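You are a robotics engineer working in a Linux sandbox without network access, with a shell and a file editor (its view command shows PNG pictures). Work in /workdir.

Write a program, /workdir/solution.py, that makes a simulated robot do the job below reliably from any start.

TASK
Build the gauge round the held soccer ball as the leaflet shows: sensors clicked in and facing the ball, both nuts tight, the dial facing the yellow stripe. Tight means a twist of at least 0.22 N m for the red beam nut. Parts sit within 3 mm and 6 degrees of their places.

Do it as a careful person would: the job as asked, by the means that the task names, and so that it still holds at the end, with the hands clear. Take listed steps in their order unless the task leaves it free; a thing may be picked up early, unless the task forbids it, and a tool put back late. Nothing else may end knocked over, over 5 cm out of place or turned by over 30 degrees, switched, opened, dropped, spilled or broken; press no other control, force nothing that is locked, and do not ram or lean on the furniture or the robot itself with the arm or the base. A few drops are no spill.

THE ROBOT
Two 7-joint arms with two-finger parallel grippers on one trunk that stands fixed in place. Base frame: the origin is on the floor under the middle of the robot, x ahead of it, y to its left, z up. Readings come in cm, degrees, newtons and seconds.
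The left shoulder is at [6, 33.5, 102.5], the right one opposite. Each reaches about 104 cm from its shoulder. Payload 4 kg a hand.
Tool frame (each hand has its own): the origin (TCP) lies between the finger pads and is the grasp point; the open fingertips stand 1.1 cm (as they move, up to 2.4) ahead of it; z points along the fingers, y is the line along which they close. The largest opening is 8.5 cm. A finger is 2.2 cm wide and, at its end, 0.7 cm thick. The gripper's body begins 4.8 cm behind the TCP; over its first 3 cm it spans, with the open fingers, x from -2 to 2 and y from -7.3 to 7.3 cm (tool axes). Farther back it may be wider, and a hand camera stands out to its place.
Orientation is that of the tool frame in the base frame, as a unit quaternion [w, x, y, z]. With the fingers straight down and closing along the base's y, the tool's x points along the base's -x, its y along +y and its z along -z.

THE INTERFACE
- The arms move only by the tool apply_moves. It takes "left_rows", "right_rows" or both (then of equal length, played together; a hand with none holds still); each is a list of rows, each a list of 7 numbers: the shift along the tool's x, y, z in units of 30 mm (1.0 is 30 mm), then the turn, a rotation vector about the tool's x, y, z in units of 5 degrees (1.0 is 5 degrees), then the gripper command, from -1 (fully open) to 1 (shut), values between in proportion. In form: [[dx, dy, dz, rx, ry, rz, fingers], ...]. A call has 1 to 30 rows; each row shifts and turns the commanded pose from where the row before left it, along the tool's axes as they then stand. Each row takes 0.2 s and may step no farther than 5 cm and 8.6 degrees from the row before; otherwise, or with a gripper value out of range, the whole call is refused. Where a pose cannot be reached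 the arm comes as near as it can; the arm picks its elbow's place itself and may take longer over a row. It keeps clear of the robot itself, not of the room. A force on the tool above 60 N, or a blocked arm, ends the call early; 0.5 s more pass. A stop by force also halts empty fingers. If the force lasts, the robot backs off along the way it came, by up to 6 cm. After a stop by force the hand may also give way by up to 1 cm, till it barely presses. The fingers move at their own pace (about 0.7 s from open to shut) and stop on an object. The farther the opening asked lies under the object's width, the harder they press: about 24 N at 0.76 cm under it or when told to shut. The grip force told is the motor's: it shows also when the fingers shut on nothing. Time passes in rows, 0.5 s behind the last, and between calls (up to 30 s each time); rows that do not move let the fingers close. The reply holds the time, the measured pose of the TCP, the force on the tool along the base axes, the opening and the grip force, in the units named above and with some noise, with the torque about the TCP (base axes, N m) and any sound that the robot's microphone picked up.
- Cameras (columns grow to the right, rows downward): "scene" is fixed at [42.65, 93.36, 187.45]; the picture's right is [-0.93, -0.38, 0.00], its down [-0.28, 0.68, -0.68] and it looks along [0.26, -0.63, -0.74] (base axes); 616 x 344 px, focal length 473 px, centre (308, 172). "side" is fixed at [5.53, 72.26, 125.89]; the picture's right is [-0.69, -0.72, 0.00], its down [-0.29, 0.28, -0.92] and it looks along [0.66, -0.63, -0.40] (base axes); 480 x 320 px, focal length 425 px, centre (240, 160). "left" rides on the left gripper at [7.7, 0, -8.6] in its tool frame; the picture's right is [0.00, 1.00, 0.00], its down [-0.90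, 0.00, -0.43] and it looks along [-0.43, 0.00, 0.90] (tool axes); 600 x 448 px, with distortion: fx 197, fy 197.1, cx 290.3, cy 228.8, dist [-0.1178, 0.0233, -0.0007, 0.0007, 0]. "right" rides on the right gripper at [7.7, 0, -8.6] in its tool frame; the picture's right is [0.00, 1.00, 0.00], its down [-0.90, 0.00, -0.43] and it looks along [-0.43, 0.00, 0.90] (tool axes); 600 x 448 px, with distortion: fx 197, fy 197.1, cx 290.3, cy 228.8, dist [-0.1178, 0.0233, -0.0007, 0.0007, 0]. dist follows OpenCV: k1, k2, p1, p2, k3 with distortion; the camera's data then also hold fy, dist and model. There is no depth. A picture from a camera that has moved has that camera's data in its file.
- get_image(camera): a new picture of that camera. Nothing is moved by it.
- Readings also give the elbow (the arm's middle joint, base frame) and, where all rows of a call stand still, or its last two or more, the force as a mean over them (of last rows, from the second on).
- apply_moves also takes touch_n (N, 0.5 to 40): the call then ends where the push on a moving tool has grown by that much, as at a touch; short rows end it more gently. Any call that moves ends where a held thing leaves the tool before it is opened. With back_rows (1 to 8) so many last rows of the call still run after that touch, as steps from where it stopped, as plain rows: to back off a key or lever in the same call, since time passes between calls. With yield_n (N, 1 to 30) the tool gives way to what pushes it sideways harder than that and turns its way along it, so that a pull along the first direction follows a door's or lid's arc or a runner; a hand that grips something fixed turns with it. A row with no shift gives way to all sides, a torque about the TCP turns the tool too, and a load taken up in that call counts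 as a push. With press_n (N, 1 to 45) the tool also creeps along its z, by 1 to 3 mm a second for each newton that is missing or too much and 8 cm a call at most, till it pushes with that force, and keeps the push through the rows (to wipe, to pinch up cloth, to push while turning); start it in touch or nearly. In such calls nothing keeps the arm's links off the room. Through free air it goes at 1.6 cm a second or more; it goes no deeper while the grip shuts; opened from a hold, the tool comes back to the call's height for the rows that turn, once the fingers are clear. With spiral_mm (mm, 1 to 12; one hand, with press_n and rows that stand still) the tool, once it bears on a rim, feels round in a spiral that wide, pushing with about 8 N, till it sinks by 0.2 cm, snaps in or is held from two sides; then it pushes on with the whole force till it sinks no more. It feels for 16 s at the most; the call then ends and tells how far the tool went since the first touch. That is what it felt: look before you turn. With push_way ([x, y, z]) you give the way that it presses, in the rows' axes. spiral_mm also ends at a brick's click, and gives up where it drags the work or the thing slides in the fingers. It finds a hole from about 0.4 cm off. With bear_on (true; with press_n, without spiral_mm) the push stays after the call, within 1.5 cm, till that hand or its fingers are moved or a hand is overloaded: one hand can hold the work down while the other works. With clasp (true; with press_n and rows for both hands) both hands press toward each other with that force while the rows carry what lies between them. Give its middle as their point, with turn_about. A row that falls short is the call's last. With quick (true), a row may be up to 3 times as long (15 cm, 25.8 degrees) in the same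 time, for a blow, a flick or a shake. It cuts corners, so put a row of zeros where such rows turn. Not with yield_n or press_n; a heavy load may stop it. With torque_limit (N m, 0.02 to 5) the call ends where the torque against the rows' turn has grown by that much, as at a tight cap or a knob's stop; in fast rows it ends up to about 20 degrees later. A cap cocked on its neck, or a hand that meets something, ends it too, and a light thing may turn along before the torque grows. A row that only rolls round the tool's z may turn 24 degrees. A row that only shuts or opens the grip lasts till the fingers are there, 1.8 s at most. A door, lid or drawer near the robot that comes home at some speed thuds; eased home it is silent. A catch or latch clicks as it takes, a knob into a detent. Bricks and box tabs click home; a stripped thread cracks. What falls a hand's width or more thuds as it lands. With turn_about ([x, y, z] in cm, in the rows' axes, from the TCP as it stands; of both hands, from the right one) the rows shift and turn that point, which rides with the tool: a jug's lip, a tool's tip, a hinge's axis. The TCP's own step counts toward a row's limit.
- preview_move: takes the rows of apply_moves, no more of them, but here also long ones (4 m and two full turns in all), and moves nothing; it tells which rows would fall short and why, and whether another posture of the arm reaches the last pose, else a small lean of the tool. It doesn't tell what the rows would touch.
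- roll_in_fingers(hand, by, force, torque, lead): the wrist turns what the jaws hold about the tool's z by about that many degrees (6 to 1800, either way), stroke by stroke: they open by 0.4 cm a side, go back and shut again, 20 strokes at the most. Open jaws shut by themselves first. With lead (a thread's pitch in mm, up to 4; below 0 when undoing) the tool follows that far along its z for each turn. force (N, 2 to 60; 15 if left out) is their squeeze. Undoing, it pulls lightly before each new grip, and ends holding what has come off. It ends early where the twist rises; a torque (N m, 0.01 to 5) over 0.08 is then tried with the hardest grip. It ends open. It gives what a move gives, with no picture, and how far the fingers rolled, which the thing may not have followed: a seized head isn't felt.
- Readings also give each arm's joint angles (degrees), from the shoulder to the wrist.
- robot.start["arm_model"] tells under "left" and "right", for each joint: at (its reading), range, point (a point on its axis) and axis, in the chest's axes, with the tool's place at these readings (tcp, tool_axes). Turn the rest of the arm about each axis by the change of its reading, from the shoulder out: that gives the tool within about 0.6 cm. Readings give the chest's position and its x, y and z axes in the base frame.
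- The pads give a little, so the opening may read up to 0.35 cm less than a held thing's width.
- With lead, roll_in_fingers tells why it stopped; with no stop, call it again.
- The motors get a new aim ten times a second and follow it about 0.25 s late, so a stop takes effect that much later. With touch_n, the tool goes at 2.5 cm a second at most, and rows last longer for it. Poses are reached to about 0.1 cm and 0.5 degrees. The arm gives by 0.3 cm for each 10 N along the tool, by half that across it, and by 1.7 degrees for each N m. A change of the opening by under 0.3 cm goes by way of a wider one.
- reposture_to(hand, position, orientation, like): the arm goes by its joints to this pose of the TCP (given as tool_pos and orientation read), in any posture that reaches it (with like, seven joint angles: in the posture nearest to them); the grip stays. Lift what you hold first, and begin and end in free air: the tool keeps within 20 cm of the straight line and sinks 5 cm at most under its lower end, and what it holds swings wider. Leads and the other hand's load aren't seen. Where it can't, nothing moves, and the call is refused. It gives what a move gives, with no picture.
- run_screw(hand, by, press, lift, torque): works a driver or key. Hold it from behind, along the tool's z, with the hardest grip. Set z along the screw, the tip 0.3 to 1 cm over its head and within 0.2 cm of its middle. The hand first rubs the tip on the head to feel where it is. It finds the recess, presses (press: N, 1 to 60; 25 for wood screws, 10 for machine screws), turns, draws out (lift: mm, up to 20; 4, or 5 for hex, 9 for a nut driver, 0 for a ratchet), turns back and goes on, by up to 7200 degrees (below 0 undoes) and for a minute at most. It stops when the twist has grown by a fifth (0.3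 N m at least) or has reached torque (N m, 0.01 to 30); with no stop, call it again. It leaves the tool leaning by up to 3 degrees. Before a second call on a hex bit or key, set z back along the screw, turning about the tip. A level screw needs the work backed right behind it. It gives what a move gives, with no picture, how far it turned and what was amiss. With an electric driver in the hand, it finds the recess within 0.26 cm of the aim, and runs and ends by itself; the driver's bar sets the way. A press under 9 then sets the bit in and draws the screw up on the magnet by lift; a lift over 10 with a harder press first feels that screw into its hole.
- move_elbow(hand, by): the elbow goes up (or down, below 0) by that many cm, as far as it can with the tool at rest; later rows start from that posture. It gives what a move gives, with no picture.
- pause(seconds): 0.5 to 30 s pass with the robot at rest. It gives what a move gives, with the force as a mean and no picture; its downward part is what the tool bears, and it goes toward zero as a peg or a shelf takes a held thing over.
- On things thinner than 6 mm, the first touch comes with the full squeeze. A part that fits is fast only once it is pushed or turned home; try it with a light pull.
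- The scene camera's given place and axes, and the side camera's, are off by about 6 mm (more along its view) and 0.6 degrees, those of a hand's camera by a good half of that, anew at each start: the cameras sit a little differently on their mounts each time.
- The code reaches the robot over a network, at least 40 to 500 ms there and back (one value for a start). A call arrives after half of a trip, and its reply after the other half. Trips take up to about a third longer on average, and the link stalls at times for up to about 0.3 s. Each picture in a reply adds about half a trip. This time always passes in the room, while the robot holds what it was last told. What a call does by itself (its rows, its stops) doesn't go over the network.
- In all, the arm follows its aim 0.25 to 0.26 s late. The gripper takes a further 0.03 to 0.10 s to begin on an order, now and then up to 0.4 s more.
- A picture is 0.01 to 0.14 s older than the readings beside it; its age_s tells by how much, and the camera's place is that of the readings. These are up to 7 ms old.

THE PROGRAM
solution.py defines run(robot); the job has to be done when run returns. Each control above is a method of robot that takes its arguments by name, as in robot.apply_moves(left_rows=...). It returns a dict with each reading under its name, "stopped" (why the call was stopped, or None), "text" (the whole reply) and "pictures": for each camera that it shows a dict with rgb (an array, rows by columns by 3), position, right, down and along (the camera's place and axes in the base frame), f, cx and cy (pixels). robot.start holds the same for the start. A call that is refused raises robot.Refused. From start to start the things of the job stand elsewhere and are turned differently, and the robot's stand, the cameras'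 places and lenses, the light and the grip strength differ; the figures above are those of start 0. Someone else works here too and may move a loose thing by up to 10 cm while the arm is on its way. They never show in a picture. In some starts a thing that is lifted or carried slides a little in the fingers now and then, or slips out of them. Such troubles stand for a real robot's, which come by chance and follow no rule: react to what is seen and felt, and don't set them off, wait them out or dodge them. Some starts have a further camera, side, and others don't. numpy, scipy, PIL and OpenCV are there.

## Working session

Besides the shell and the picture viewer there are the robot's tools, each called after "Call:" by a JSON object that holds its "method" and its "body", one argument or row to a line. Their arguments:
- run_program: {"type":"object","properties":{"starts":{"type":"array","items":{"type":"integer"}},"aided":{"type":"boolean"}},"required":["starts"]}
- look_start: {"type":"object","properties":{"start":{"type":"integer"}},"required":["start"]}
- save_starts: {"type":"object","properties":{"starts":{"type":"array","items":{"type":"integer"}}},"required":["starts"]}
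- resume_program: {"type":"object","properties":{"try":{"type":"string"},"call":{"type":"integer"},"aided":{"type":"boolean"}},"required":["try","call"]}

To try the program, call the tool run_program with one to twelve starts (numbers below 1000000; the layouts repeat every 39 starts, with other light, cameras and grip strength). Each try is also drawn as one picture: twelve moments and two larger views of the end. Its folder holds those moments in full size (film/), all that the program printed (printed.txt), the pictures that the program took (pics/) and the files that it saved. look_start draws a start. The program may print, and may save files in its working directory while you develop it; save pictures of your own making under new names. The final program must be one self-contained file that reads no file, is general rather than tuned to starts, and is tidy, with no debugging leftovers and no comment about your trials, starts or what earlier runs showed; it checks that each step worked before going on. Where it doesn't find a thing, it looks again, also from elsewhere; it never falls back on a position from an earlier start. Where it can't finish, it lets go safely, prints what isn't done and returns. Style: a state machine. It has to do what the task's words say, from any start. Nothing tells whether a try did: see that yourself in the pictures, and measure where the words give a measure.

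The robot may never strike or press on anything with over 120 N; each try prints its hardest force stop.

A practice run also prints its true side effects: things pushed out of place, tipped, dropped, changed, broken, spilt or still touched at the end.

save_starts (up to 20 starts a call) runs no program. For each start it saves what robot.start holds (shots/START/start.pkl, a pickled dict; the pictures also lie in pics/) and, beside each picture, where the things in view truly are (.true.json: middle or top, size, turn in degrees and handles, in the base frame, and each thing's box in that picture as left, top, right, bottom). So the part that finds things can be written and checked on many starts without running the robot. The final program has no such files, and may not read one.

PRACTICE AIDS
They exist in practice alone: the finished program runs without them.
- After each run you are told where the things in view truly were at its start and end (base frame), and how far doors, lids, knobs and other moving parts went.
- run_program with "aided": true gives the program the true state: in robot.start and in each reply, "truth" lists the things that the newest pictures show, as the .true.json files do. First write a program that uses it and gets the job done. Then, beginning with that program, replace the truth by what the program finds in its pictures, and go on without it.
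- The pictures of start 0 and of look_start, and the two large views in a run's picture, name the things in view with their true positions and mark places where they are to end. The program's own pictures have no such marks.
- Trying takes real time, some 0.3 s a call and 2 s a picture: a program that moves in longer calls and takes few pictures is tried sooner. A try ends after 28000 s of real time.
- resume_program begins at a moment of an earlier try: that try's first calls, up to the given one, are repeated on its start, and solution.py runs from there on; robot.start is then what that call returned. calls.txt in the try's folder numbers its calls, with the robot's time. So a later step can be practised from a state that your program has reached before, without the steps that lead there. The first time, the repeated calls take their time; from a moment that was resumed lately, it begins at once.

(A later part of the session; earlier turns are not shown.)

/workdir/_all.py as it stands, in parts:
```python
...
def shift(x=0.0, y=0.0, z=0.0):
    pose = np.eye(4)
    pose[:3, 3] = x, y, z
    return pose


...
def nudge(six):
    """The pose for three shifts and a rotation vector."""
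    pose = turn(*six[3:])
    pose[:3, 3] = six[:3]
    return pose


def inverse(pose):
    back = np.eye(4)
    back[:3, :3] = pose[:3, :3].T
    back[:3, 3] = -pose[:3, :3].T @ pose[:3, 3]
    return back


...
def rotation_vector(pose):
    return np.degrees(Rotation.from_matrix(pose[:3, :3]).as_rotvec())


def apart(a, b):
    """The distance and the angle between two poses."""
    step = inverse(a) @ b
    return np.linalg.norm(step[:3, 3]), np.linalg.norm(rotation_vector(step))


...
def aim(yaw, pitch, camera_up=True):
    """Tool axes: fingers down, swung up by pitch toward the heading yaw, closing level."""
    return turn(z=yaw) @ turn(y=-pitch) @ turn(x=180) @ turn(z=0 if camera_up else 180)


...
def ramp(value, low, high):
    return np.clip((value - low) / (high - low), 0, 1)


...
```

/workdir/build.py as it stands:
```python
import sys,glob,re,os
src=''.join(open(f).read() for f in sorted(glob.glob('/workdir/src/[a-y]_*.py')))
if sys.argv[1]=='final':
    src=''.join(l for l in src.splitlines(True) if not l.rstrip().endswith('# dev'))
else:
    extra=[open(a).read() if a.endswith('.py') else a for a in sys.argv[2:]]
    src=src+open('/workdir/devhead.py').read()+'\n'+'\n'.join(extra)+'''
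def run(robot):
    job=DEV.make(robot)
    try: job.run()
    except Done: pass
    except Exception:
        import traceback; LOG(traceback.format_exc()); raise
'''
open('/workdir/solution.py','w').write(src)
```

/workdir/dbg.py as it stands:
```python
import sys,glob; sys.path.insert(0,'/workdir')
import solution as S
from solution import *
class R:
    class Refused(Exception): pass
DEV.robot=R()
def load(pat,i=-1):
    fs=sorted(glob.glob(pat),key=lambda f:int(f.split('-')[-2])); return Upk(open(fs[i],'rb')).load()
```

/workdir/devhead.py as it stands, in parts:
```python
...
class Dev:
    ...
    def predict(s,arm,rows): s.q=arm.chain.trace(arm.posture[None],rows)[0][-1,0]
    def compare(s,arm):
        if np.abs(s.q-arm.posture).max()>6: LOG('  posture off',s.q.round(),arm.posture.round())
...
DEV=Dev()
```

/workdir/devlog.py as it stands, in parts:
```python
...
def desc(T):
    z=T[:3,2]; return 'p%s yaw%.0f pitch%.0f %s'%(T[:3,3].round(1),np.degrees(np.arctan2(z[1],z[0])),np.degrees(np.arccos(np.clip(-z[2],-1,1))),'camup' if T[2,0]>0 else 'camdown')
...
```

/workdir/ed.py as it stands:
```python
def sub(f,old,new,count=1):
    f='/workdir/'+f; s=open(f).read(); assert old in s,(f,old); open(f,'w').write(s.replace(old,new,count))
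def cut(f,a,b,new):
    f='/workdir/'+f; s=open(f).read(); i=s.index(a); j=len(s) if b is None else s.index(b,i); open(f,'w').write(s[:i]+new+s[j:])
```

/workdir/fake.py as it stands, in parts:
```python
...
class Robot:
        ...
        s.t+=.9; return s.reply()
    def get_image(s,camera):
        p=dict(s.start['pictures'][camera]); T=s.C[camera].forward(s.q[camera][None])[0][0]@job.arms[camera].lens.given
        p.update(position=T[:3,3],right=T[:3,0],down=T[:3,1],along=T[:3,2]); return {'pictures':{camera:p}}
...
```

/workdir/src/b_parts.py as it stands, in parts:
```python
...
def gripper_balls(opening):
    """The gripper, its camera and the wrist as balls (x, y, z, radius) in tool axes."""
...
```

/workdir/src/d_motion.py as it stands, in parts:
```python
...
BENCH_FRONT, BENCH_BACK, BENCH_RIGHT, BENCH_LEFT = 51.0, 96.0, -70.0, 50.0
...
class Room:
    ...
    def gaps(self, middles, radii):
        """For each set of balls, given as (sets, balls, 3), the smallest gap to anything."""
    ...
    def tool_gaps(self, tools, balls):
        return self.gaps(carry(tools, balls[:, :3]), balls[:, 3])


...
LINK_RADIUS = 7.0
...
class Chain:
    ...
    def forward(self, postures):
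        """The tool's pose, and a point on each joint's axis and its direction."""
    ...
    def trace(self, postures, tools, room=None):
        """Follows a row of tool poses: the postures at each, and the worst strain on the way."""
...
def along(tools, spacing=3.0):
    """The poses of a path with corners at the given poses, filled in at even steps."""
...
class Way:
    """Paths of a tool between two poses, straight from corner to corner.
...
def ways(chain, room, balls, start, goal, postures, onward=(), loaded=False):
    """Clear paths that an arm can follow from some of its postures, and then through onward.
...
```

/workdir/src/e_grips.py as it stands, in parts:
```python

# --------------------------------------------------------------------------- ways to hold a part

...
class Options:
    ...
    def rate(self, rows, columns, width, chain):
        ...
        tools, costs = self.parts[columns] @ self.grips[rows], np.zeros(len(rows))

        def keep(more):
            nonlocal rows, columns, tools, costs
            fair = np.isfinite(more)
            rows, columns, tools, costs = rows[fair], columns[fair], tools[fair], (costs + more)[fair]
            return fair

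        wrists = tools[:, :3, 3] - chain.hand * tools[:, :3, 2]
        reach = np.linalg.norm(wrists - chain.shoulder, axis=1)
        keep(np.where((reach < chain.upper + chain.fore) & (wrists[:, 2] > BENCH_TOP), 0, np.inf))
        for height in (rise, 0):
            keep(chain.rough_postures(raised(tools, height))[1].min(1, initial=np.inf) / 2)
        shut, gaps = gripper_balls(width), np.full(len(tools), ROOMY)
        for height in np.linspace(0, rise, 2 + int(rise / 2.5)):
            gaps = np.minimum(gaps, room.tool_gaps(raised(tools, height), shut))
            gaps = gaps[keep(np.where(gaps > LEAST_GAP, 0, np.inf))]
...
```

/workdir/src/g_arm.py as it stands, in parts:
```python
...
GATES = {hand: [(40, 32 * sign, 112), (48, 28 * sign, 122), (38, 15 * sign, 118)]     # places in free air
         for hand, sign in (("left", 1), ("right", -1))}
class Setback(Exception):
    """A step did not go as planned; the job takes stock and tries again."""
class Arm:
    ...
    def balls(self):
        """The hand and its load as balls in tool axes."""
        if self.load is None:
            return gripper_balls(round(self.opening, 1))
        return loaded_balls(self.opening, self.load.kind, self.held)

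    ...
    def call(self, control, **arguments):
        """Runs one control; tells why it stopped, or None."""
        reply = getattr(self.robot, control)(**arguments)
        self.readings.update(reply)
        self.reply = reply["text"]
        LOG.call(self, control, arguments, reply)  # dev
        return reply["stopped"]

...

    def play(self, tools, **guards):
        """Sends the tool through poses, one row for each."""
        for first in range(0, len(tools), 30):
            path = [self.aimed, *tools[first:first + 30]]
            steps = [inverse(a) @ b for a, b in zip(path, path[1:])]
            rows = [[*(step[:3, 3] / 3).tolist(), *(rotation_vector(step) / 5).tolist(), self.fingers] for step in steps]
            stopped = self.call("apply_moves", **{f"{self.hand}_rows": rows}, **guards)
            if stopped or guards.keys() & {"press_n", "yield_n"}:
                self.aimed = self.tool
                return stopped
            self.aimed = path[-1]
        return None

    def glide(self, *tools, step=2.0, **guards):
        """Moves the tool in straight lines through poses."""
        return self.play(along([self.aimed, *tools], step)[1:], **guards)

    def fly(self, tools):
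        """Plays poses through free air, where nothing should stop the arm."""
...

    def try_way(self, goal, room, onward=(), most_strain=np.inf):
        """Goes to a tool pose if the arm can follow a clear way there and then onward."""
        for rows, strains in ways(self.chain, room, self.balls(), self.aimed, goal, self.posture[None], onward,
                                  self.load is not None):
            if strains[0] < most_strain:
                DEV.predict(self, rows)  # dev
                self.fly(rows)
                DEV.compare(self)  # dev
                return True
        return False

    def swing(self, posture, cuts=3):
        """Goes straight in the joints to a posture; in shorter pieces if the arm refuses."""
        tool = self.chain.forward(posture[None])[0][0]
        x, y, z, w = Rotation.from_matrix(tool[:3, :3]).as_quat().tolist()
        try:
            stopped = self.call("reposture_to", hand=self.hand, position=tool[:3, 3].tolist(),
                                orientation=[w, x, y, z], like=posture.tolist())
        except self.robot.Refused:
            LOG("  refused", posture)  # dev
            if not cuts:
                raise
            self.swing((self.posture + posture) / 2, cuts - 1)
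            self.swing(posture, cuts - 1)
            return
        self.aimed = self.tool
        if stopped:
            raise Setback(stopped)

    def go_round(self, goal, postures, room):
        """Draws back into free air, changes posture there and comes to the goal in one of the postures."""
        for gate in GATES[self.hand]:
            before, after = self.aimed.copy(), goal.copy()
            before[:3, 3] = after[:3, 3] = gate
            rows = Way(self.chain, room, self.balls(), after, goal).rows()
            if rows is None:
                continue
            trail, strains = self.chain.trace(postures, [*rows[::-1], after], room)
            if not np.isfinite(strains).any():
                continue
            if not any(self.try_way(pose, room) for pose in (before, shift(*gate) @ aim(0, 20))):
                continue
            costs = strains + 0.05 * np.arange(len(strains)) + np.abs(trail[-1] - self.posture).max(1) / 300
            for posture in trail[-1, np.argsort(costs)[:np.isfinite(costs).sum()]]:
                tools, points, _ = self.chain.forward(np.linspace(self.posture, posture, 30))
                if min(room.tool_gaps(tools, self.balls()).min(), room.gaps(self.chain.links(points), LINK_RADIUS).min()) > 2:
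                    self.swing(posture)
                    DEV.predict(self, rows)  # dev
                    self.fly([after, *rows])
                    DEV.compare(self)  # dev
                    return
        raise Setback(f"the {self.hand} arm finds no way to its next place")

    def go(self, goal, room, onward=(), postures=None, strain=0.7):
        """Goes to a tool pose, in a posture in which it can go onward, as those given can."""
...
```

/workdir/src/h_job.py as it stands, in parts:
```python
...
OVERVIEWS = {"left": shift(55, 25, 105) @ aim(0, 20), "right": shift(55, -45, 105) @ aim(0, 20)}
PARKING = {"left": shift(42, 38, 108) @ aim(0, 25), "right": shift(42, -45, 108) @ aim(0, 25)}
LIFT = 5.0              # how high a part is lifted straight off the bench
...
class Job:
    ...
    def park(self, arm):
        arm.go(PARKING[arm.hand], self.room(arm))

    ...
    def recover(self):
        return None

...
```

```bash
cd /workdir; ls runs/004_start0 runs/009_start0 | head -60; head -c 1500 runs/004_start0/log.txt runs/004_start0/printed.txt; echo; tail -c 1800 runs/009_start0/log.txt; cat exlib.py | head -60
```

```text
runs/004_start0:
calls.txt
film
film.png
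pics
pics.pkl
printed.txt
solution.py

runs/009_start0:
calls.txt
film
film.png
log.txt
printed.txt
solution.py
==> runs/004_start0/printed.txt <==
/workdir/runs/004_start0
t3.1 left [ 49.95  24.92 112.01] err [-0.05 -0.08  0.01] [-0.32 -0.   -0.  ] F[1.3, 0.2, 0.5] T[-0.03, 0.03, 0.01] w8.54 gf0.1 J[-1.5, 19.4, -17.7, 70.2, 5.5, 91.1, 74.8]  
time: 3.1
left_tool_pos: [49.95, 24.92, 112.01]
left_orientation: [-0.002, -0.707, 0.707, -0.002]
left_wrist_force: [1.3, 0.2, 0.5]
left_wrist_torque: [-0.03, 0.03, 0.01]
left_gripper_width: 8.54
left_grasp_force: 0.1
left_joint angles: [-1.5, 19.4, -17.7, 70.2, 5.5, 91.1, 74.8]
left_elbow: [19.67, 33.93, 142.36]
right_tool_pos: [43.34, -15.39, 112.27]
right_orientation: [0.0, 0.0, 1.0, 0.0]
right_wrist_force: [0.6, -0.7, 0.4]
right_wrist_torque: [0.02, -0.02, -0.01]
right_gripper_width: 8.52
right_grasp_force: 0.0
right_joint angles: [0.4, 16.6, -34.9, 75.9, 9.4, 90.4, 145.8]
right_elbow: [17.87, -33.52, 143.13]
left joints allow a turn about the tool's z of: [110.0, -270.0]
chest position: [-0.03, 0.01, 102.49]
chest axes: [[1.0, 0.0, 0.0], [0.0, 1.0, 0.0], [0.0, 0.0, 1.0]] ['stopped', 'text', 'time', 'left_tool_pos', 'left_orientation', 'left_wrist_force', 'left_wrist_torque', 'left_gripper_width', 'left_grasp_force', 'left_joint angles', 'left_elbow', 'right_tool_pos', 'right_orientation', 'right_wrist_force', 'right_wrist_torque', 'right_gripper_width', 'right_grasp_force', 'right_joint angles', 'right_elbow', "left joints allow a turn about the tool's z of", 'chest position', 'chest axes', 'truth', 'pictures'] 4.263278007507324
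every row is in reach
t6.4 right [ 46.34 -25.2  
69  64.16] 0.14 [ 31.72   0.41 109.22  39.55 -27.19  96.34]
[  72.64   83.83   45.06   39.13 -118.54  -47.87   60.97] 0.31 [ 19.17  -6.74 106.56  39.84 -27.32  94.81]
[ 49.16  83.83 -45.06  39.13 -36.58 -78.6   68.46] 0.31 [ 33.85   1.87 107.45  39.7  -27.06  96.61]
[  75.54   87.72   61.57   39.13 -138.25  -42.78   66.64] 0.59 [ 17.33  -7.5  103.6   40.11 -27.21  94.59]
[ 46.26  87.72 -61.57  39.13 -21.84 -81.76  74.21] 0.59 [ 35.66   3.25 104.71  39.93 -26.88  96.83]
[  77.28   92.54   78.83   39.13 -161.74  -39.34   75.7 ] 1.20 [ 16.26  -7.73  99.99  40.44 -27.05  94.46]
[ 44.52  92.54 -78.83  39.13  -6.06 -83.42  80.93] 0.98 [ 36.7    4.27 101.24  40.24 -26.68  96.96]
every row is in reach
[  60.83   78.98    0.01   39.08  104.71   64.52 -121.42]
refused it found no way there; nothing moved
[ 60.82  78.99   0.03  39.22 -75.24 -64.53  58.43]
refused it found no way there; nothing moved
[  56.6    79.97  -15.14   38.67  117.73   69.84 -119.22]
refused it found no way there; nothing moved
[  65.21   79.11   15.19   39.5    91.3    58.83 -122.3 ]
refused it found no way there; nothing moved
[ 65.22  79.12  15.23  39.64 -88.65 -58.82  57.53]
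refused it found no way there; nothing moved
  #1 t96.1 r repos  p[ 35.05 -55.05 115.02] F[-0.8, 0.1, 0.2] T[0.02, -0.04, 0.03] w8.52/0.0  
[  60.83   78.98    0.01   39.08  104.71   64.52 -121.42]
refused it found no way there; nothing moved
[ 60.82  78.99   0.03  39.22 -75.24 -64.53  58.43]
refused it found no way there; nothing moved
[  56.6    79.97  -15.14   38.67  117.73   69.84 -119.22]
refused it found no way there; nothing moved
[  65.21   79.11   15.19   39.5    91.3    58.83 -122.3 ]
refused it found no way there; nothing moved
[ 65.22  79.12  15.23  39.64 -88.65 -58.82  57.53]
refused it found no way there; nothing moved
import numpy as np, pickle, math
from scipy.spatial.transform import Rotation as Rot
def quat2R(q): return Rot.from_quat([q[1],q[2],q[3],q[0]]).as_matrix()
def R2quat(R):
    x,y,z,w=Rot.from_matrix(R).as_quat(); return [float(w),float(x),float(y),float(z)]
def rz(a): return Rot.from_euler('z',a,degrees=True).as_matrix()
def ry(a): return Rot.from_euler('y',a,degrees=True).as_matrix()
def rx(a): return Rot.from_euler('x',a,degrees=True).as_matrix()
DOWN=np.diag([1.,-1,-1])
def ori(yaw,pitch,roll=0): return rz(yaw)@ry(-pitch)@DOWN@rz(roll)
CAMP=np.array([7.7,0,-8.6]); CAMD=np.array([-0.4305,0,0.9026])
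class Ex:
    def __init__(s,robot):
        s.r=robot; s.last=robot.start; s.g={'left':-1,'right':-1}; s.log=[]; s.pics={}
    def pose(s,h): return np.array(s.last[h+'_tool_pos']),quat2R(s.last[h+'_orientation'])
    def call(s,name,**k):
        o=getattr(s.r,name)(**k); s.last={**s.last,**o}; return o
    def rows(s,h,p1,R1,step=4.0,rstep=8,n=None):
        p0,R0=s.pose(h)
        rv=Rot.from_matrix(R0.T@R1).as_rotvec()
        n=n or max(1,math.ceil(np.linalg.norm(p1-p0)/step),math.ceil(np.degrees(np.linalg.norm(rv))/rstep))
        out=[];R=R0
        for i in range(n):
            out.append([*(R.T@(p1-p0)/n/3),*(np.degrees(rv)/n/5),s.g[h]])
            R=R@Rot.from_rotvec(rv/n).as_matrix()
        return [[float(v) for v in r] for r in out]
    def go(s,h,p,R=None,g=None,step=4.0,rstep=8,quiet=False,**k):
        p=np.array(p,float)
        if R is None: R=s.pose(h)[1]
        if g is not None: s.g[h]=g
        rows=s.rows(h,p,R,step,rstep)
        for i in range(0,len(rows),30):
            o=s.call('apply_moves',**{h+'_rows':rows[i:i+30]},**k)
            if o['stopped']: break
        if not quiet: s.rep(h,o,p,R)
        return o
    def rep(s,h,o,p=None,R=None):
        q,Q=s.pose(h)
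        e='' if p is None else f"err {(q-p).round(2)} {np.degrees(Rot.from_matrix(Q@R.T).as_rotvec()).round(2)}"
        print(f"t{o['time']} {h} {q} {e} F{o[h+'_wrist_force']} T{o[h+'_wrist_torque']} w{o[h+'_gripper_width']} gf{o[h+'_grasp_force']} J{o[h+'_joint angles']} {o['stopped'] or ''} {o.get('sound','')}")
    def grip(s,h,g,n=1):
        s.g[h]=g; o=s.call('apply_moves',**{h+'_rows':[[0,0,0,0,0,0,g]]*n}); s.rep(h,o); return o
    def snap(s,cam,name):
        o=s.call('get_image',camera=cam); s.pics[name]=o
        pickle.dump(s.pics,open('pics.pkl','wb')); return o
    def view(s,h,target,dist,yaw,pitch,name,roll=0):
        R=ori(yaw,pitch,roll); p=np.array(target)-R@CAMD*dist-R@CAMP
        s.go(h,p,R); s.snap(h,name)
class Kin:
    def __init__(s,start,h):
        m=start['arm_model'][h]
        s.at=np.radians(m['at']); s.rng=np.radians(m['range']); s.pt=np.array(m['point']); s.ax=np.array(m['axis']); s.ax/=np.linalg.norm(s.ax,axis=1)[:,None]
        s.tcp=np.array(m['tcp']); s.R0=np.array(m['tool_axes']).T
        s.cp=np.array(start['chest position']); s.cR=np.array(start['chest axes']).T
    def fk(s,q):
        R=s.cR.copy(); t=s.cp.copy(); P=[];A=[]
        for i in range(7):
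            P.append(R@s.pt[i]+t); A.append(R@s.ax[i])
            Ri=Rot.from_rotvec(s.ax[i]*(q[i]-s.at[i])).as_matrix()
            t=t+R@(s.pt[i]-Ri@s.pt[i]); R=R@Rihead: cannot open 'runs/004_start0/log.txt' for reading: No such file or directory
```

```bash
cd /workdir; cat > e1.py <<'E'
from ed import *
cut('src/g_arm.py','    def play(self, tools, **guards):','    def glide(self','''    def rows_to(self, tools):
        steps = [inverse(a) @ b for a, b in zip([self.aimed, *tools], tools)]
        return {f"{self.hand}_rows": [[*(step[:3, 3] / 3).tolist(), *(rotation_vector(step) / 5).tolist(), self.fingers]
                                      for step in steps]}

    def can_follow(self, tools):
        """Asks the robot whether the arm reaches all along a path."""
        corners = [tools[i] for i in sorted(set(np.linspace(0, len(tools) - 1, 30).round().astype(int)))]
        try:
            reply = self.robot.preview_move(**self.rows_to(corners))
        except self.robot.Refused:
            return False
        LOG.n += 1; LOG("  preview", reply["text"][:300])  # dev
        return "every row is in reach" in reply["text"]

    def play(self, tools, **guards):
        """Sends the tool through poses, one row for each."""
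        for first in range(0, len(tools), 30):
            path = tools[first:first + 30]
            stopped = self.call("apply_moves", **self.rows_to(path), **guards)
            if stopped or guards.keys() & {"press_n", "yield_n"}:
                self.aimed = self.tool
                return stopped
            self.aimed = path[-1]
        return None

''')
cut('src/g_arm.py','    def try_way(','    def swing(','''    def try_way(self, goal, room, onward=(), most_strain=np.inf):
        """Goes to a tool pose if the arm can follow a clear way there and then onward."""
        for rows, strains in ways(self.chain, room, self.balls(), self.aimed, goal, self.posture[None], onward,
                                  self.load is not None):
            LOG("  strain", strains[0], most_strain, self.can_follow([*rows, *onward]))  # dev
            if strains[0] <= most_strain and self.can_follow([*rows, *onward]):
                DEV.predict(self, rows)  # dev
                self.fly(rows)
                DEV.compare(self)  # dev
                return True
        return False

''')
cut('src/g_arm.py','    def go_round(','    def go(','''    def try_swing(self, postures, room):
        """Changes to the first of some postures to which the way is clear."""
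        for posture in postures:
            tools, points, _ = self.chain.forward(np.linspace(self.posture, posture, 30))
            links = self.chain.links(points)
            if min(room.tool_gaps(tools, self.balls()).min(), room.gaps(links, LINK_RADIUS).min()) > 2:
                self.swing(posture)
                return True
        return False

    def go_round(self, goal, postures, room):
        """Draws back into free air, changes posture there and comes to the goal in one of the postures."""
        for gate in GATES[self.hand]:
            before, after = self.aimed.copy(), goal.copy()
            before[:3, 3] = after[:3, 3] = gate
            rows = Way(self.chain, room, self.balls(), after, goal).rows()
            if rows is None:
                continue
            trail, strains = self.chain.trace(postures, [*rows[::-1], after], room)
            if not np.isfinite(strains).any():
                continue
            if self.aimed[0, 3] > BENCH_FRONT and not any(self.try_way(pose, room)
                                                          for pose in (before, shift(*gate) @ aim(0, 20))):
                continue
            costs = strains + 0.05 * np.arange(len(strains)) + np.abs(trail[-1] - self.posture).max(1) / 300
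            if self.try_swing(trail[-1, np.argsort(costs)[:np.isfinite(costs).sum()]], room):
                DEV.predict(self, rows)  # dev
                self.fly([after, *rows])
                DEV.compare(self)  # dev
                return
        raise Setback(f"the {self.hand} arm finds no way to its next place")

''')
sub('src/h_job.py','''        arm.go(PARKING[arm.hand], self.room(arm))''','''        """Draws an arm back to its own side, with the hand pointing as it does if it can."""
        parking, room = PARKING[arm.hand], self.room(arm)
        if apart(arm.aimed, parking)[0] > 1 and not arm.try_way(shift(*(parking - arm.aimed)[:3, 3]) @ arm.aimed, room, (), 2):
            arm.go(parking, room)''')
sub('fake.py','''    def get_image(''','''    def preview_move(s,**k):
        for h in S.HANDS:
            T=s.C[h].forward(s.q[h][None])[0][0]; P=[T]
            for r in k.get(h+'_rows',[]): P.append(P[-1]@S.nudge(np.r_[np.array(r[:3])*3,np.array(r[3:6])*5]))
            if len(P)>1: return {'text':'every row is in reach' if np.isfinite(s.C[h].trace(s.q[h][None],S.along(P))[1][0]) else 'no'}
    def get_image(''')
E
python3 e1.py; python3 build.py dev "DEV.stop_after=6"; (timeout 300 python3 fake.py 1 > f1.txt &) ; timeout 300 python3 fake.py 2 > f2.txt; sleep 10; grep -h "plan \|repos\|SETB\|robot time\|SHORT" f1.txt f2.txt
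```

```text
== right post/plan n 21 cpu 5
plan True 0 left 4.44 0.06 p[70.5 17.1 76.9] yaw-20 pitch0 camup 4.80 -> p[ 70.4 -27.3  89.2] yaw-0 pitch90 camup 4.80
== left post/plan n 37 cpu 13
plan True 0 left 3.51 0.28 p[67.6 23.9 76.9] yaw-27 pitch0 camup 4.80 -> p[70.4  7.7 87.2] yaw0 pitch90 camup 4.80
== right spacer/plan n 49 cpu 18
plan True 0 right 5.35 0.18 p[ 68.  -41.4  80.9] yaw-2 pitch50 camup 5.80 -> p[ 69.6 -27.3  87.1] yaw-0 pitch50 camup 5.80
== left spacer/plan n 65 cpu 25
plan False 0 right 8.34 0.00 p[ 84.3 -35.1  81.9] yaw-13 pitch20 camup 5.80 -> p[57.9  2.  81.9] yaw0 pitch20 camup 5.80
  #71 t113.8 r repos  p[ 40. -32. 112.] F[0, 0, 0] T[0, 0, 0] w5.8/0  
== left spacer/plan n 81 cpu 33
plan True 0 left 2.58 0.02 p[57.6  2.  79.4] yaw0 pitch50 camdown 5.80 -> p[71.4  7.7 85.6] yaw0 pitch50 camdown 5.80
== right carrier/plan n 96 cpu 38
plan False 0 right 8.19 0.00 p[ 69.6 -52.3  77.2] yaw-102 pitch20 camdown 6.20 -> p[ 56.4 -18.1  77.2] yaw-30 pitch20 camdown 6.20
robot time 105.63155677133993 cpu 35.060348135
  #24 t33.7 l repos  p[ 40.  32. 112.] F[0, 0, 0] T[0, 0, 0] w8.54/0  
== right post/plan n 25 cpu 6
plan True 0 left 4.57 0.16 p[72.6 16.9 76.9] yaw-37 pitch0 camup 4.80 -> p[ 70.4 -27.3  89.2] yaw-0 pitch90 camup 4.80
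== left post/plan n 41 cpu 14
plan True 0 left 3.65 0.30 p[66.3 26.3 76.9] yaw-129 pitch0 camdown 4.80 -> p[70.4  7.7 87.2] yaw-0 pitch90 camup 4.80
  #49 t79.7 l repos  p[ 40.  32. 112.] F[0, 0, 0] T[0, 0, 0] w4.8/0  
== right spacer/plan n 58 cpu 22
plan False 0 right 5.41 0.00 p[ 85.9 -40.2  79.4] yaw-23 pitch20 camup 5.80 -> p[ 67.9 -46.8  79.4] yaw-60 pitch20 camup 5.80
SETBACK the right arm finds no way to its next place
```

```bash
cd /workdir; sleep 45; grep -h "plan \|repos\|SETB\|robot time\|SHORT" f1.txt | tail -12; tail -22 f2.txt
```

```text
plan True 0 left 2.58 0.02 p[57.6  2.  79.4] yaw0 pitch50 camdown 5.80 -> p[71.4  7.7 85.6] yaw0 pitch50 camdown 5.80
== right carrier/plan n 96 cpu 38
plan False 0 right 8.19 0.00 p[ 69.6 -52.3  77.2] yaw-102 pitch20 camdown 6.20 -> p[ 56.4 -18.1  77.2] yaw-30 pitch20 camdown 6.20
== right carrier/plan n 111 cpu 46
plan True 0 right 5.11 1.73 p[ 56.4 -18.1  76.5] yaw-30 pitch60 camdown 6.20 -> p[ 71.8 -27.7  88.7] yaw90 pitch60 camdown 6.20
  #117 t204.9 r repos  p[ 40. -32. 112.] F[0, 0, 0] T[0, 0, 0] w6.2/0  
== left carrier/plan n 127 cpu 49
plan False 0 right 8.52 0.00 p[ 64.2 -35.8  77.4] yaw90 pitch10 camup 4.80 -> p[56.7  2.  77.4] yaw180 pitch10 camup 6.20
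  #133 t245.6 r repos  p[ 40. -32. 112.] F[0, 0, 0] T[0, 0, 0] w4.800000000000001/0  
== left carrier/plan n 142 cpu 54
plan True 0 left 3.46 0.30 p[55.9  2.  76.8] yaw0 pitch60 camup 6.20 -> p[71.8  8.3 89. ] yaw-90 pitch60 camup 6.20
  #149 t281.3 l repos  p[ 40.  32. 112.] F[0, 0, 0] T[0, 0, 0] w6.2/0  
  #55 t94.5 l apply1  p[70.429  7.69  95.2  ] F[0, 0, 0] T[0, 0, 0] w3.0/0  
  #56 t97.4 l apply10 {'touch_n': 6} p[70.429  7.69  85.2  ] F[0, 0, 0] T[0, 0, 0] w3.0/0  
height -2.00
== left post/release n 56 cpu 22
  #57 t98.5 l apply1  p[70.429  7.69  85.2  ] F[0, 0, 0] T[0, 0, 0] w4.8/0  
  #58 t100.2 l apply4  p[62.429  7.69  85.2  ] F[0, 0, 0] T[0, 0, 0] w4.8/0  
== left post/inspect n 58 cpu 22
== left post/next_step n 58 cpu 22
== right spacer/plan n 58 cpu 22
plan False 0 right 5.41 0.00 p[ 85.9 -40.2  79.4] yaw-23 pitch20 camup 5.80 -> p[ 67.9 -46.8  79.4] yaw-60 pitch20 camup 5.80
== right spacer/approach n 58 cpu 31
  preview no
  strain inf 2 False
  preview every row is in reach
  strain 0.28 1.30 True
  preview every row is in reach
  #62 t104.5 l apply17  p[ 42.  38. 108.] F[0, 0, 0] T[0, 0, 0] w4.8/0  
  #63 t105.6 r apply1  p[ 41.994 -45.004 107.993] F[0, 0, 0] T[0, 0, 0] w5.8/0  
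  preview no
  strain inf 0.60 False
SETBACK the right arm finds no way to its next place
== right spacer/recover n 64 cpu 35
```

```bash
cd /workdir; cat > t16.py <<'E'
from dbg import *
job=load('/tmp/f_start2/*recover.pkl')
arm=job.arm; take=job.move.take
print(desc(arm.aimed),desc(take.back),desc(take.tool),arm.posture)
balls=gripper_balls(5.8)
room=job.room(arm)
for gate in GATES['right']:
    after=take.back.copy(); after[:3,3]=gate
    rows=Way(arm.chain,room,balls,after,take.back).rows()
    print('rows',rows is not None)
    if rows is None: continue
    trail,st=arm.chain.trace(job.move.postures,[*rows[::-1],after],room); print(st)
    for q in trail[-1][np.isfinite(st)]:
        tools,points,_=arm.chain.forward(np.linspace(arm.posture,q,30))
        print(q,room.tool_gaps(tools,balls).min(),room.gaps(arm.chain.links(points),7).min())
print(job.move.postures)
E
python3 t16.py
```

```text
p[ 42. -45. 108.] yaw80 pitch35 camup p[ 83.4 -39.1  86.9] yaw-23 pitch20 camup p[ 85.9 -40.2  79.4] yaw-23 pitch20 camup [-38.62  19.41   4.73  86.92 149.68 -94.3  -53.39]
rows True
[0.   0.   0.   0.    inf  inf 0.    inf  inf  inf 0.   0.   0.   0.11 0.11]
[  5.4   -8.81  -5.06 104.2   10.91  68.07 -36.13] 3.0 0.5048928342953616
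[-18.4   -9.28 -24.15 103.7    6.27  67.31 -30.58] 3.0 0.5048928342953616
[ 29.36  -9.66  14.32 104.74  15.54  69.23 -41.48] 3.0 0.5048928342953616
[-45.12 -12.2  -43.39 103.27  -1.07  66.99 -21.74] 3.0 0.5048928342953616
[ 56.4  -12.61  34.69 105.26  22.18  71.6  -49.01] 3.0 0.5048928342953616
[ -75.62   26.61 -119.75  103.02   41.7    83.97  -70.46] 3.0 0.5048928342953616
[ -75.66   26.55 -119.8   103.08 -138.36  -83.93  109.48] 3.0 0.5048928342953616
[ 98.54  31.74 131.43 105.7  -27.53  76.46  12.2 ] 3.0 0.5048928342953616
[ -57.97   40.32 -124.63  103.09   53.15  100.17  -86.66] 3.0 0.5048928342953616
[ -57.97   40.3  -124.67  103.17 -126.9  -100.15   93.23] 3.0 0.5048928342953616
rows True
[0.   0.   0.   0.   0.35 0.18 0.   0.   0.01 0.   0.07 0.07 0.   0.59 0.59]
[ 10.59   3.96  -5.53  73.93  12.85  86.42 -38.08] 3.0 0.5048928342953616
[ -7.87   4.97 -26.53  73.37  15.28  86.9  -40.05] 3.0 0.5048928342953616
[ 30.08   3.46  16.01  74.53  11.02  86.08 -36.44] 3.0 0.5048928342953616
[-25.56   7.06 -48.33  72.9   19.25  87.82 -43.16] 3.0 0.5048928342953616
[  -7.72    4.98  -26.48   73.39 -164.69  -86.91  139.84] 3.0 0.5048928342953616
[ -25.41    7.06  -48.27   72.92 -160.73  -87.83  136.73] 2.5810313465089165 0.5048928342953616
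[ 51.97   3.47  40.18  75.15   9.15  85.74 -34.52] 3.0 0.5048928342953616
[-40.1   12.24 -71.93  72.6   27.52  90.52 -49.76] 3.0 0.5048928342953616
[ -39.99   12.22  -71.86   72.63 -152.5   -90.51  130.16] 2.8312938033714885 0.5048928342953616
[ 80.55   6.16  75.31  75.71   3.68  85.17 -28.99] 3.0 0.5048928342953616
[-42.97  23.43 -93.95  72.53  43.09  98.81 -62.21] 3.0 0.5048928342953616
[ -42.94   23.39  -93.94   72.59 -136.96  -98.78  117.71] 3.0 0.5048928342953616
[ 80.71  26.39 109.37  75.74 -25.84  91.34  -2.49] 2.662424040999704 0.5048928342953616
[ -36.79   35.23 -109.8    72.63   58.27  111.2   -73.52] 3.0 0.5048928342953616
[ -36.78   35.21 -109.82   72.71 -121.78 -111.19  106.37] 3.0 0.5048928342953616
rows True
[0.   0.   0.   0.   0.19 0.15 0.   0.   0.05 0.   0.03 0.03 0.   0.41 0.41]
[ 32.71   0.39 -11.95  85.03  18.55  86.88 -67.41] 3.0 0.5048928342953616
[ 12.66   1.08 -32.41  84.51  19.1   86.99 -67.77] 3.0 0.5048928342953616
[ 54.85  -0.24  10.24  85.65  18.51  86.87 -67.37] 3.0 0.5048928342953616
[ -6.43   2.16 -52.63  84.11  20.38  87.31 -68.73] 3.0 0.5048928342953616
[  12.84    1.09  -32.35   84.53 -160.88  -87.    112.1 ] 3.0 0.5048928342953616
[  -6.25    2.18  -52.57   84.13 -159.6   -87.32  111.13] 3.0 0.5048928342953616
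[ 82.51  -1.17  37.37  86.35  19.24  87.01 -67.83] 3.0 0.5048928342953616
[-24.2    5.28 -74.53  83.85  24.19  88.66 -72.27] 3.0 0.5048928342953616
[ -24.03    5.28  -74.46   83.88 -155.8   -88.67  107.61] 3.0 0.5048928342953616
[130.31  14.83 109.09  86.99   0.09  83.63 -45.39] 3.0 0.5048928342953616
[-27.39  16.89 -94.56  83.81  37.1   96.18 -85.79] 3.0 0.5048928342953616
[ -27.35   16.86  -94.56   83.86 -142.95  -96.16   94.12] 3.0 0.5048928342953616
[108.28  37.81 123.54  86.85 -28.31  93.1  -14.32] 3.0 0.5048928342953616
[ -19.73   29.72 -107.02   83.88   49.53  108.02  -99.53] 3.0 0.5048928342953616
[ -19.72   29.7  -107.05   83.95 -130.53 -108.     80.36] 3.0 0.5048928342953616
[[  -1.83   61.36   -0.03   40.87    8.29   59.28  -24.26]
 [  -6.74   62.49  -16.68   40.4    25.36   60.98  -30.82]
 [   3.28   61.52   16.69   41.36   -8.97   59.33  -17.29]
 [ -11.     64.76  -32.97   39.99   41.78   64.2   -36.38]
 [  -6.68   62.5   -16.67   40.41 -154.63  -60.99  149.11]
 [ -10.95   64.76  -32.96   40.03 -138.21  -64.19  143.55]
 [   8.11   62.98   33.15   41.81  -25.89   61.17  -10.66]
 [ -14.33   67.94  -48.71   39.68   57.36   68.58  -40.59]
 [ -14.29   67.93  -48.7    39.73 -122.63  -68.57  139.33]
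 [  12.22   65.64   49.14   42.19  -42.07   64.63   -5.01]
 [ -16.79   72.3   -65.86   39.44   74.04   74.48  -43.6 ]
 [ -16.76   72.29  -65.84   39.51 -105.96  -74.48  136.3 ]
 [  15.6    69.8    66.56   42.49  -59.33   70.13   -0.33]
 [ -17.84   77.37  -83.36   39.34   90.9    81.28  -44.8 ]
 [ -17.82   77.37  -83.35   39.41  -89.09  -81.29  135.1 ]]
```

```bash
cd /workdir; cat > e1.py <<'E'
from ed import *
sub('src/g_arm.py','''            links = self.chain.links(points)
            if min(room.tool_gaps(tools, self.balls()).min(), room.gaps(links, LINK_RADIUS).min()) > 2:
''','''            gaps = np.minimum(room.tool_gaps(tools, self.balls()), room.gaps(self.chain.links(points), LINK_RADIUS))
            if gaps.min() >= min(gaps[0], 2):
''')
cut('src/h_job.py','        """Draws an arm back to its own side','    # ------','''        if apart(arm.aimed, PARKING[arm.hand])[0] > 1:
            arm.go(PARKING[arm.hand], self.room(arm))

''')
sub('src/h_job.py','shift(42, -45, 108)','shift(42, -42, 108)')
sub('src/e_grips.py','''        wrists = tools[:, :3, 3] - chain.hand''','''        keep(0.5 * ramp(tools[:, 2, 0], 0, -0.5))      # the camera sees less from under the hand
        wrists = tools[:, :3, 3] - chain.hand''')
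sub('src/g_arm.py','''            LOG("  strain", strains[0], most_strain, self.can_follow([*rows, *onward]))  # dev
''','''            LOG("  strain", strains[0], most_strain, strains[0] > most_strain and self.can_follow([*rows, *onward]))  # dev
''')
E
python3 e1.py; python3 build.py dev "DEV.stop_after=6"; (timeout 200 python3 fake.py 3 > f1.txt &) ; timeout 200 python3 fake.py 2 > f2.txt; sleep 3; grep -h "^plan \|repos\|SETB\|robot time\|SHORT" f1.txt f2.txt
```

```text
robot time 284.32523075318164 cpu 50.726465589
plan True 0 left 4.51 0.11 p[73.3 19.  76.9] yaw-23 pitch0 camup 4.80 -> p[ 70.4 -27.3  89.2] yaw-0 pitch90 camup 4.80
  #19 t37.9 r repos  p[ 40. -32. 112.] F[0, 0, 0] T[0, 0, 0] w8.54/0  
  #25 t53.8 l repos  p[ 40.  32. 112.] F[0, 0, 0] T[0, 0, 0] w4.8/0  
plan True 0 left 3.48 0.29 p[69.8 24.9 76.9] yaw-27 pitch0 camup 4.80 -> p[70.4  7.7 87.2] yaw0 pitch90 camup 4.80
  #41 t85.2 l repos  p[ 40.  32. 112.] F[0, 0, 0] T[0, 0, 0] w4.8/0  
plan True 0 right 3.04 0.31 p[ 79.6 -34.6  79.2] yaw30 pitch60 camup 5.80 -> p[ 71.2 -27.3  85.4] yaw-0 pitch60 camup 5.80
  #55 t116.1 r repos  p[ 40. -32. 112.] F[0, 0, 0] T[0, 0, 0] w5.8/0  
plan True 0 right 5.83 0.18 p[ 86.6 -35.8  80.3] yaw59 pitch50 camup 5.80 -> p[69.8  7.7 86.5] yaw-0 pitch50 camup 5.80
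  #70 t157.1 r repos  p[ 40. -32. 112.] F[0, 0, 0] T[0, 0, 0] w5.8/0  
plan False 0 right 8.49 0.00 p[ 66.3 -47.7  77. ] yaw-90 pitch20 camup 6.20 -> p[ 56.4 -18.1  77. ] yaw-30 pitch20 camup 6.20
plan True 0 right 5.10 1.63 p[ 56.4 -18.1  76.5] yaw-30 pitch60 camup 6.20 -> p[ 71.8 -27.7  88.7] yaw90 pitch60 camup 6.20
plan False 0 right 6.15 0.11 p[ 67.1 -37.1  77.2] yaw87 pitch30 camup 6.20 -> p[62.  16.8 77.2] yaw90 pitch30 camup 6.20
plan True 0 left 2.72 0.01 p[62.  18.1 76.8] yaw-90 pitch60 camup 6.20 -> p[71.8  8.3 89. ] yaw-90 pitch60 camup 6.20
  #117 t259.4 r repos  p[ 40. -32. 112.] F[0, 0, 0] T[0, 0, 0] w6.2/0  
robot time 345.80401420269646 cpu 76.910207562
  #17 t33.7 l repos  p[ 40.  32. 112.] F[0, 0, 0] T[0, 0, 0] w8.54/0  
plan True 0 left 4.57 0.16 p[72.6 16.9 76.9] yaw-37 pitch0 camup 4.80 -> p[ 70.4 -27.3  89.2] yaw-0 pitch90 camup 4.80
plan True 0 left 3.65 0.30 p[66.3 26.3 76.9] yaw-129 pitch0 camdown 4.80 -> p[70.4  7.7 87.2] yaw-0 pitch90 camup 4.80
  #38 t80.7 l repos  p[ 40.  32. 112.] F[0, 0, 0] T[0, 0, 0] w4.8/0  
plan False 0 right 5.84 0.08 p[ 85.9 -40.2  79.4] yaw-23 pitch20 camup 5.80 -> p[ 61.8 -26.   79.4] yaw0 pitch20 camup 5.80
  #52 t116.3 r repos  p[ 40. -32. 112.] F[0, 0, 0] T[0, 0, 0] w5.8/0  
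plan True 0 right 3.23 0.28 p[ 62.  -26.6  79.2] yaw90 pitch60 camup 5.80 -> p[ 71.2 -27.3  85.4] yaw-0 pitch60 camup 5.80
  #66 t147.3 r repos  p[ 40. -32. 112.] F[0, 0, 0] T[0, 0, 0] w5.8/0  
plan False 0 right 10.29 0.54 p[ 87.6 -32.1  81.9] yaw-6 pitch20 camdown 5.80 -> p[ 57.9 -19.   81.9] yaw0 pitch20 camdown 5.80
  #80 t185.6 r repos  p[ 38. -15. 118.] F[0, 0, 0] T[0, 0, 0] w5.8/0  
plan True 0 left 3.24 0.02 p[ 57.4 -19.   79.2] yaw0 pitch60 camup 5.80 -> p[71.2  7.7 85.4] yaw0 pitch60 camup 5.80
plan False 0 right 7.56 0.00 p[ 67.9 -36.7  77.4] yaw-84 pitch0 camup 6.20 -> p[ 56.8 -25.3  77.4] yaw-30 pitch0 camup 6.20
plan True 0 right 5.12 1.61 p[ 56.4 -25.1  76.5] yaw-30 pitch60 camup 6.20 -> p[ 71.8 -27.7  88.7] yaw90 pitch60 camup 6.20
plan False 0 right 6.43 0.00 p[ 74.1 -52.1  77.4] yaw-80 pitch10 camup 6.20 -> p[ 56.6 -25.2  77.4] yaw-30 pitch10 camup 6.20
plan True 0 left 3.81 0.24 p[ 56.2 -25.   76.8] yaw-30 pitch60 camup 6.20 -> p[71.8  8.3 89. ] yaw-90 pitch60 camup 6.20
```

Call:
{"method": "run_program", "body": {
  "starts": [0,1,2,3],
  "aided": true
}}

```text
start 0: the program ran to its end; ended at 464 s after 174 calls; force stops 0; side effects: none; picture: runs/012_start0/film.png
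truly, at the start (base frame, cm): profile post middle [73.0, 17.1, 75.5], turned -82.0 degrees; square spacer middle [83.0, -36.9, 77.0], turned -119.0 degrees; sensor carrier middle [68.0, -40.7, 75.3], turned -87.0 degrees; profile post middle [69.0, 26.9, 75.5], turned -89.0 degrees; square spacer middle [81.5, -43.5, 77.0], turned -100.0 degrees; sensor carrier middle [70.0, -55.1, 75.3], turned -115.0 degrees; gauge beam middle [72.7, 34.2, 74.8], turned 4.0 degrees; gauge bush middle [58.8, -3.8, 75.2], turned -112.0 degrees; dial gauge middle [57.2, -49.9, 80.4], turned -94.0 degrees; distance sensor middle [58.1, -37.8, 79.3], turned -94.0 degrees; red beam nut middle [54.3, 12.2, 74.9], turned -88.0 degrees; distance sensor middle [57.7, -43.3, 79.3], turned -94.0 degrees; red beam nut middle [55.6, -29.2, 74.9], turned -75.0 degrees; soccer ball middle [71.8, -9.8, 90.1], turned 150.0 degrees
truly, at the end (base frame, cm): profile post middle [71.8, -27.3, 90.5], turned -90.0 degrees; square spacer middle [71.8, 7.7, 83.2], turned 180.0 degrees; sensor carrier middle [71.8, 5.9, 87.5], turned -90.0 degrees; profile post middle [71.8, 7.7, 90.5], turned -90.0 degrees; square spacer middle [71.8, -27.3, 83.2], turned -90.0 degrees; sensor carrier middle [71.8, -25.5, 87.5], turned 90.0 degrees; gauge beam middle [72.7, 34.2, 74.8], turned 4.0 degrees; gauge bush middle [58.8, -3.8, 75.2], turned -112.0 degrees; dial gauge middle [57.2, -49.9, 80.4], turned -94.0 degrees; distance sensor middle [58.1, -37.8, 79.3], turned -94.0 degrees; red beam nut middle [54.3, 12.2, 74.9], turned -88.0 degrees; distance sensor middle [57.7, -43.3, 79.3], turned -94.0 degrees; red beam nut middle [55.6, -29.2, 74.9], turned -75.0 degrees; soccer ball middle [71.8, -9.8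, 90.1], turned 150.0 degrees; leaflet middle [105.0, 25.5, 87.3], turned -92.0 degrees; gauge block middle [57.7, -43.8, 76.1], turned -94.0 degrees

start 1: the program ran to its end; ended at 366 s after 147 calls; force stops 0; side effects: none; picture: runs/012_start1/film.png
truly, at the start (base frame, cm): profile post middle [71.8, 17.3, 75.5], turned -83.0 degrees; square spacer middle [84.4, -35.1, 77.0], turned -103.0 degrees; sensor carrier middle [64.2, -37.4, 75.3], turned -90.0 degrees; profile post middle [70.9, 23.9, 75.5], turned -90.0 degrees; square spacer middle [70.2, -41.5, 77.0], turned -92.0 degrees; sensor carrier middle [69.1, -54.5, 75.3], turned -102.0 degrees; gauge beam middle [75.9, 30.3, 74.8], turned -2.0 degrees; gauge bush middle [55.4, -8.0, 75.2], turned -106.0 degrees; dial gauge middle [56.5, -49.3, 80.4], turned -93.0 degrees; distance sensor middle [57.0, -37.2, 79.3], turned -93.0 degrees; red beam nut middle [58.7, 10.1, 74.9], turned -84.0 degrees; distance sensor middle [56.8, -42.7, 79.3], turned -93.0 degrees; red beam nut middle [58.5, -29.2, 74.9], turned -73.0 degrees; soccer ball middle [71.8, -9.8, 90.1], turned 150.0 degrees; gauge block middle [56.7, -43.2, 76.1], turned -93.0 degrees
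truly, at the end (base frame, cm): profile post middle [71.8, -27.3, 90.5], turned -90.0 degrees; square spacer middle [71.8, 7.6, 83.2], turned -90.0 degrees; sensor carrier middle [64.2, -37.4, 75.3], turned -90.0 degrees; profile post middle [71.8, 7.7, 90.5], turned -90.0 degrees; square spacer middle [71.8, -27.3, 83.2], turned -90.0 degrees; sensor carrier middle [71.8, -25.5, 87.5], turned 90.0 degrees; gauge beam middle [75.9, 30.3, 74.8], turned -2.0 degrees; gauge bush middle [55.4, -8.0, 75.2], turned -106.0 degrees; dial gauge middle [56.5, -49.3, 80.4], turned -93.0 degrees; distance sensor middle [57.0, -37.2, 79.3], turned -93.0 degrees; red beam nut middle [58.7, 10.1, 74.9], turned -84.0 degrees; distance sensor middle [56.8, -42.7, 79.3], turned -93.0 degrees; red beam nut middle [58.5, -29.2, 74.9], turned -73.0 degrees; gauge block middle [56.7, -43.2, 76.1], turned -93.0 degrees; soccer ball middle [71.8, -9.8, 90.1], turned 150.0 degrees
left carrier: stopped in row 4 (right hand): the arm was blocked (upper arm on something outside); the commanded pose is now the measured one

start 2: the program ran to its end; ended at 105 s after 52 calls; force stops 0; side effects: none; picture: runs/012_start2/film.png
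truly, at the start (base frame, cm): profile post middle [73.9, 16.7, 75.5], turned -100.0 degrees; square spacer middle [87.7, -32.1, 77.0], turned -96.0 degrees; sensor carrier middle [68.1, -38.5, 75.3], turned -84.0 degrees; profile post middle [69.6, 26.0, 75.5], turned -95.0 degrees; square spacer middle [86.1, -40.3, 77.0], turned -113.0 degrees; sensor carrier middle [74.4, -54.0, 75.3], turned -80.0 degrees; gauge beam middle [72.0, 35.9, 74.8], turned -3.0 degrees; gauge bush middle [59.4, 3.1, 75.2], turned -105.0 degrees; dial gauge middle [56.3, -54.7, 80.4], turned -94.0 degrees; distance sensor middle [57.0, -42.7, 79.3], turned -94.0 degrees; red beam nut middle [58.3, 9.2, 74.9], turned -90.0 degrees; distance sensor middle [56.7, -48.2, 79.3], turned -94.0 degrees; red beam nut middle [58.0, -31.9, 74.9], turned -126.0 degrees; soccer ball middle [71.8, -9.8, 90.1], turned 150.0 degrees
truly, at the end (base frame, cm): profile post middle [71.8, -27.3, 90.5], turned -90.0 degrees; square spacer middle [87.7, -32.1, 77.0], turned -96.0 degrees; sensor carrier middle [68.1, -38.5, 75.3], turned -84.0 degrees; profile post middle [75.2, 18.4, 75.5], turned -98.0 degrees; square spacer middle [86.1, -40.3, 77.0], turned -113.0 degrees; sensor carrier middle [74.4, -54.0, 75.3], turned -80.0 degrees; gauge beam middle [72.0, 35.9, 74.8], turned -3.0 degrees; gauge bush middle [59.4, 3.1, 75.2], turned -105.0 degrees; dial gauge middle [56.3, -54.7, 80.4], turned -94.0 degrees; distance sensor middle [57.0, -42.7, 79.3], turned -94.0 degrees; red beam nut middle [58.3, 9.2, 74.9], turned -90.0 degrees; distance sensor middle [56.7, -48.2, 79.3], turned -94.0 degrees; red beam nut middle [58.0, -31.9, 74.9], turned -126.0 degrees; gauge block middle [56.7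, -48.7, 76.1], turned -94.0 degrees; soccer ball middle [71.8, -9.8, 90.1], turned 150.0 degrees; leaflet middle [107.6, 21.0, 87.3], turned -88.0 degrees
left post: it is not where it was

start 3: the program ran to its end; ended at 26 s after 15 calls; force stops 0; side effects: none; picture: runs/012_start3/film.png
truly, at the start (base frame, cm): profile post middle [74.6, 19.1, 75.5], turned -86.0 degrees; square spacer middle [80.2, -34.3, 77.0], turned -60.0 degrees; sensor carrier middle [67.0, -38.3, 75.3], turned -93.0 degrees; profile post middle [73.1, 24.9, 75.5], turned -90.0 degrees; square spacer middle [87.7, -34.0, 77.0], turned -121.0 degrees; sensor carrier middle [66.3, -49.9, 75.3], turned -90.0 degrees; gauge beam middle [76.9, 32.2, 74.8], turned -4.0 degrees; gauge bush middle [56.3, 3.7, 75.2], turned -108.0 degrees; dial gauge middle [58.1, -48.2, 80.4], turned -84.0 degrees; distance sensor middle [56.8, -36.2, 79.3], turned -84.0 degrees; red beam nut middle [56.2, 11.0, 74.9], turned -111.0 degrees; distance sensor middle [57.4, -41.7, 79.3], turned -84.0 degrees; red beam nut middle [58.3, -28.8, 74.9], turned -90.0 degrees; soccer ball middle [71.8, -9.8, 90.1], turned 150.0 degrees; gauge block middle [57.4, -42.2, 76.1], turned -84.0 degrees
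truly, at the end (base frame, cm): profile post middle [74.6, 19.1, 75.5], turned -86.0 degrees; square spacer middle [80.2, -34.3, 77.0], turned -60.0 degrees; sensor carrier middle [67.0, -38.3, 75.3], turned -93.0 degrees; profile post middle [73.1, 24.9, 75.5], turned -90.0 degrees; square spacer middle [87.7, -34.0, 77.0], turned -121.0 degrees; sensor carrier middle [66.3, -49.9, 75.3], turned -90.0 degrees; gauge beam middle [76.9, 32.2, 74.8], turned -4.0 degrees; gauge bush middle [56.3, 3.7, 75.2], turned -108.0 degrees; dial gauge middle [58.1, -48.2, 80.4], turned -84.0 degrees; distance sensor middle [56.8, -36.2, 79.3], turned -84.0 degrees; red beam nut middle [56.2, 11.0, 74.9], turned -111.0 degrees; distance sensor middle [57.4, -41.7, 79.3], turned -84.0 degrees; red beam nut middle [58.3, -28.8, 74.9], turned -90.0 degrees; soccer ball middle [71.8, -9.8, 90.1], turned 150.0 degrees; gauge block middle [57.4, -42.2, 76.1], turned -84.0 degrees
survey: stopped in row 8 (right hand): the arm was blocked (upper arm on something outside); the commanded pose is now the measured one
```

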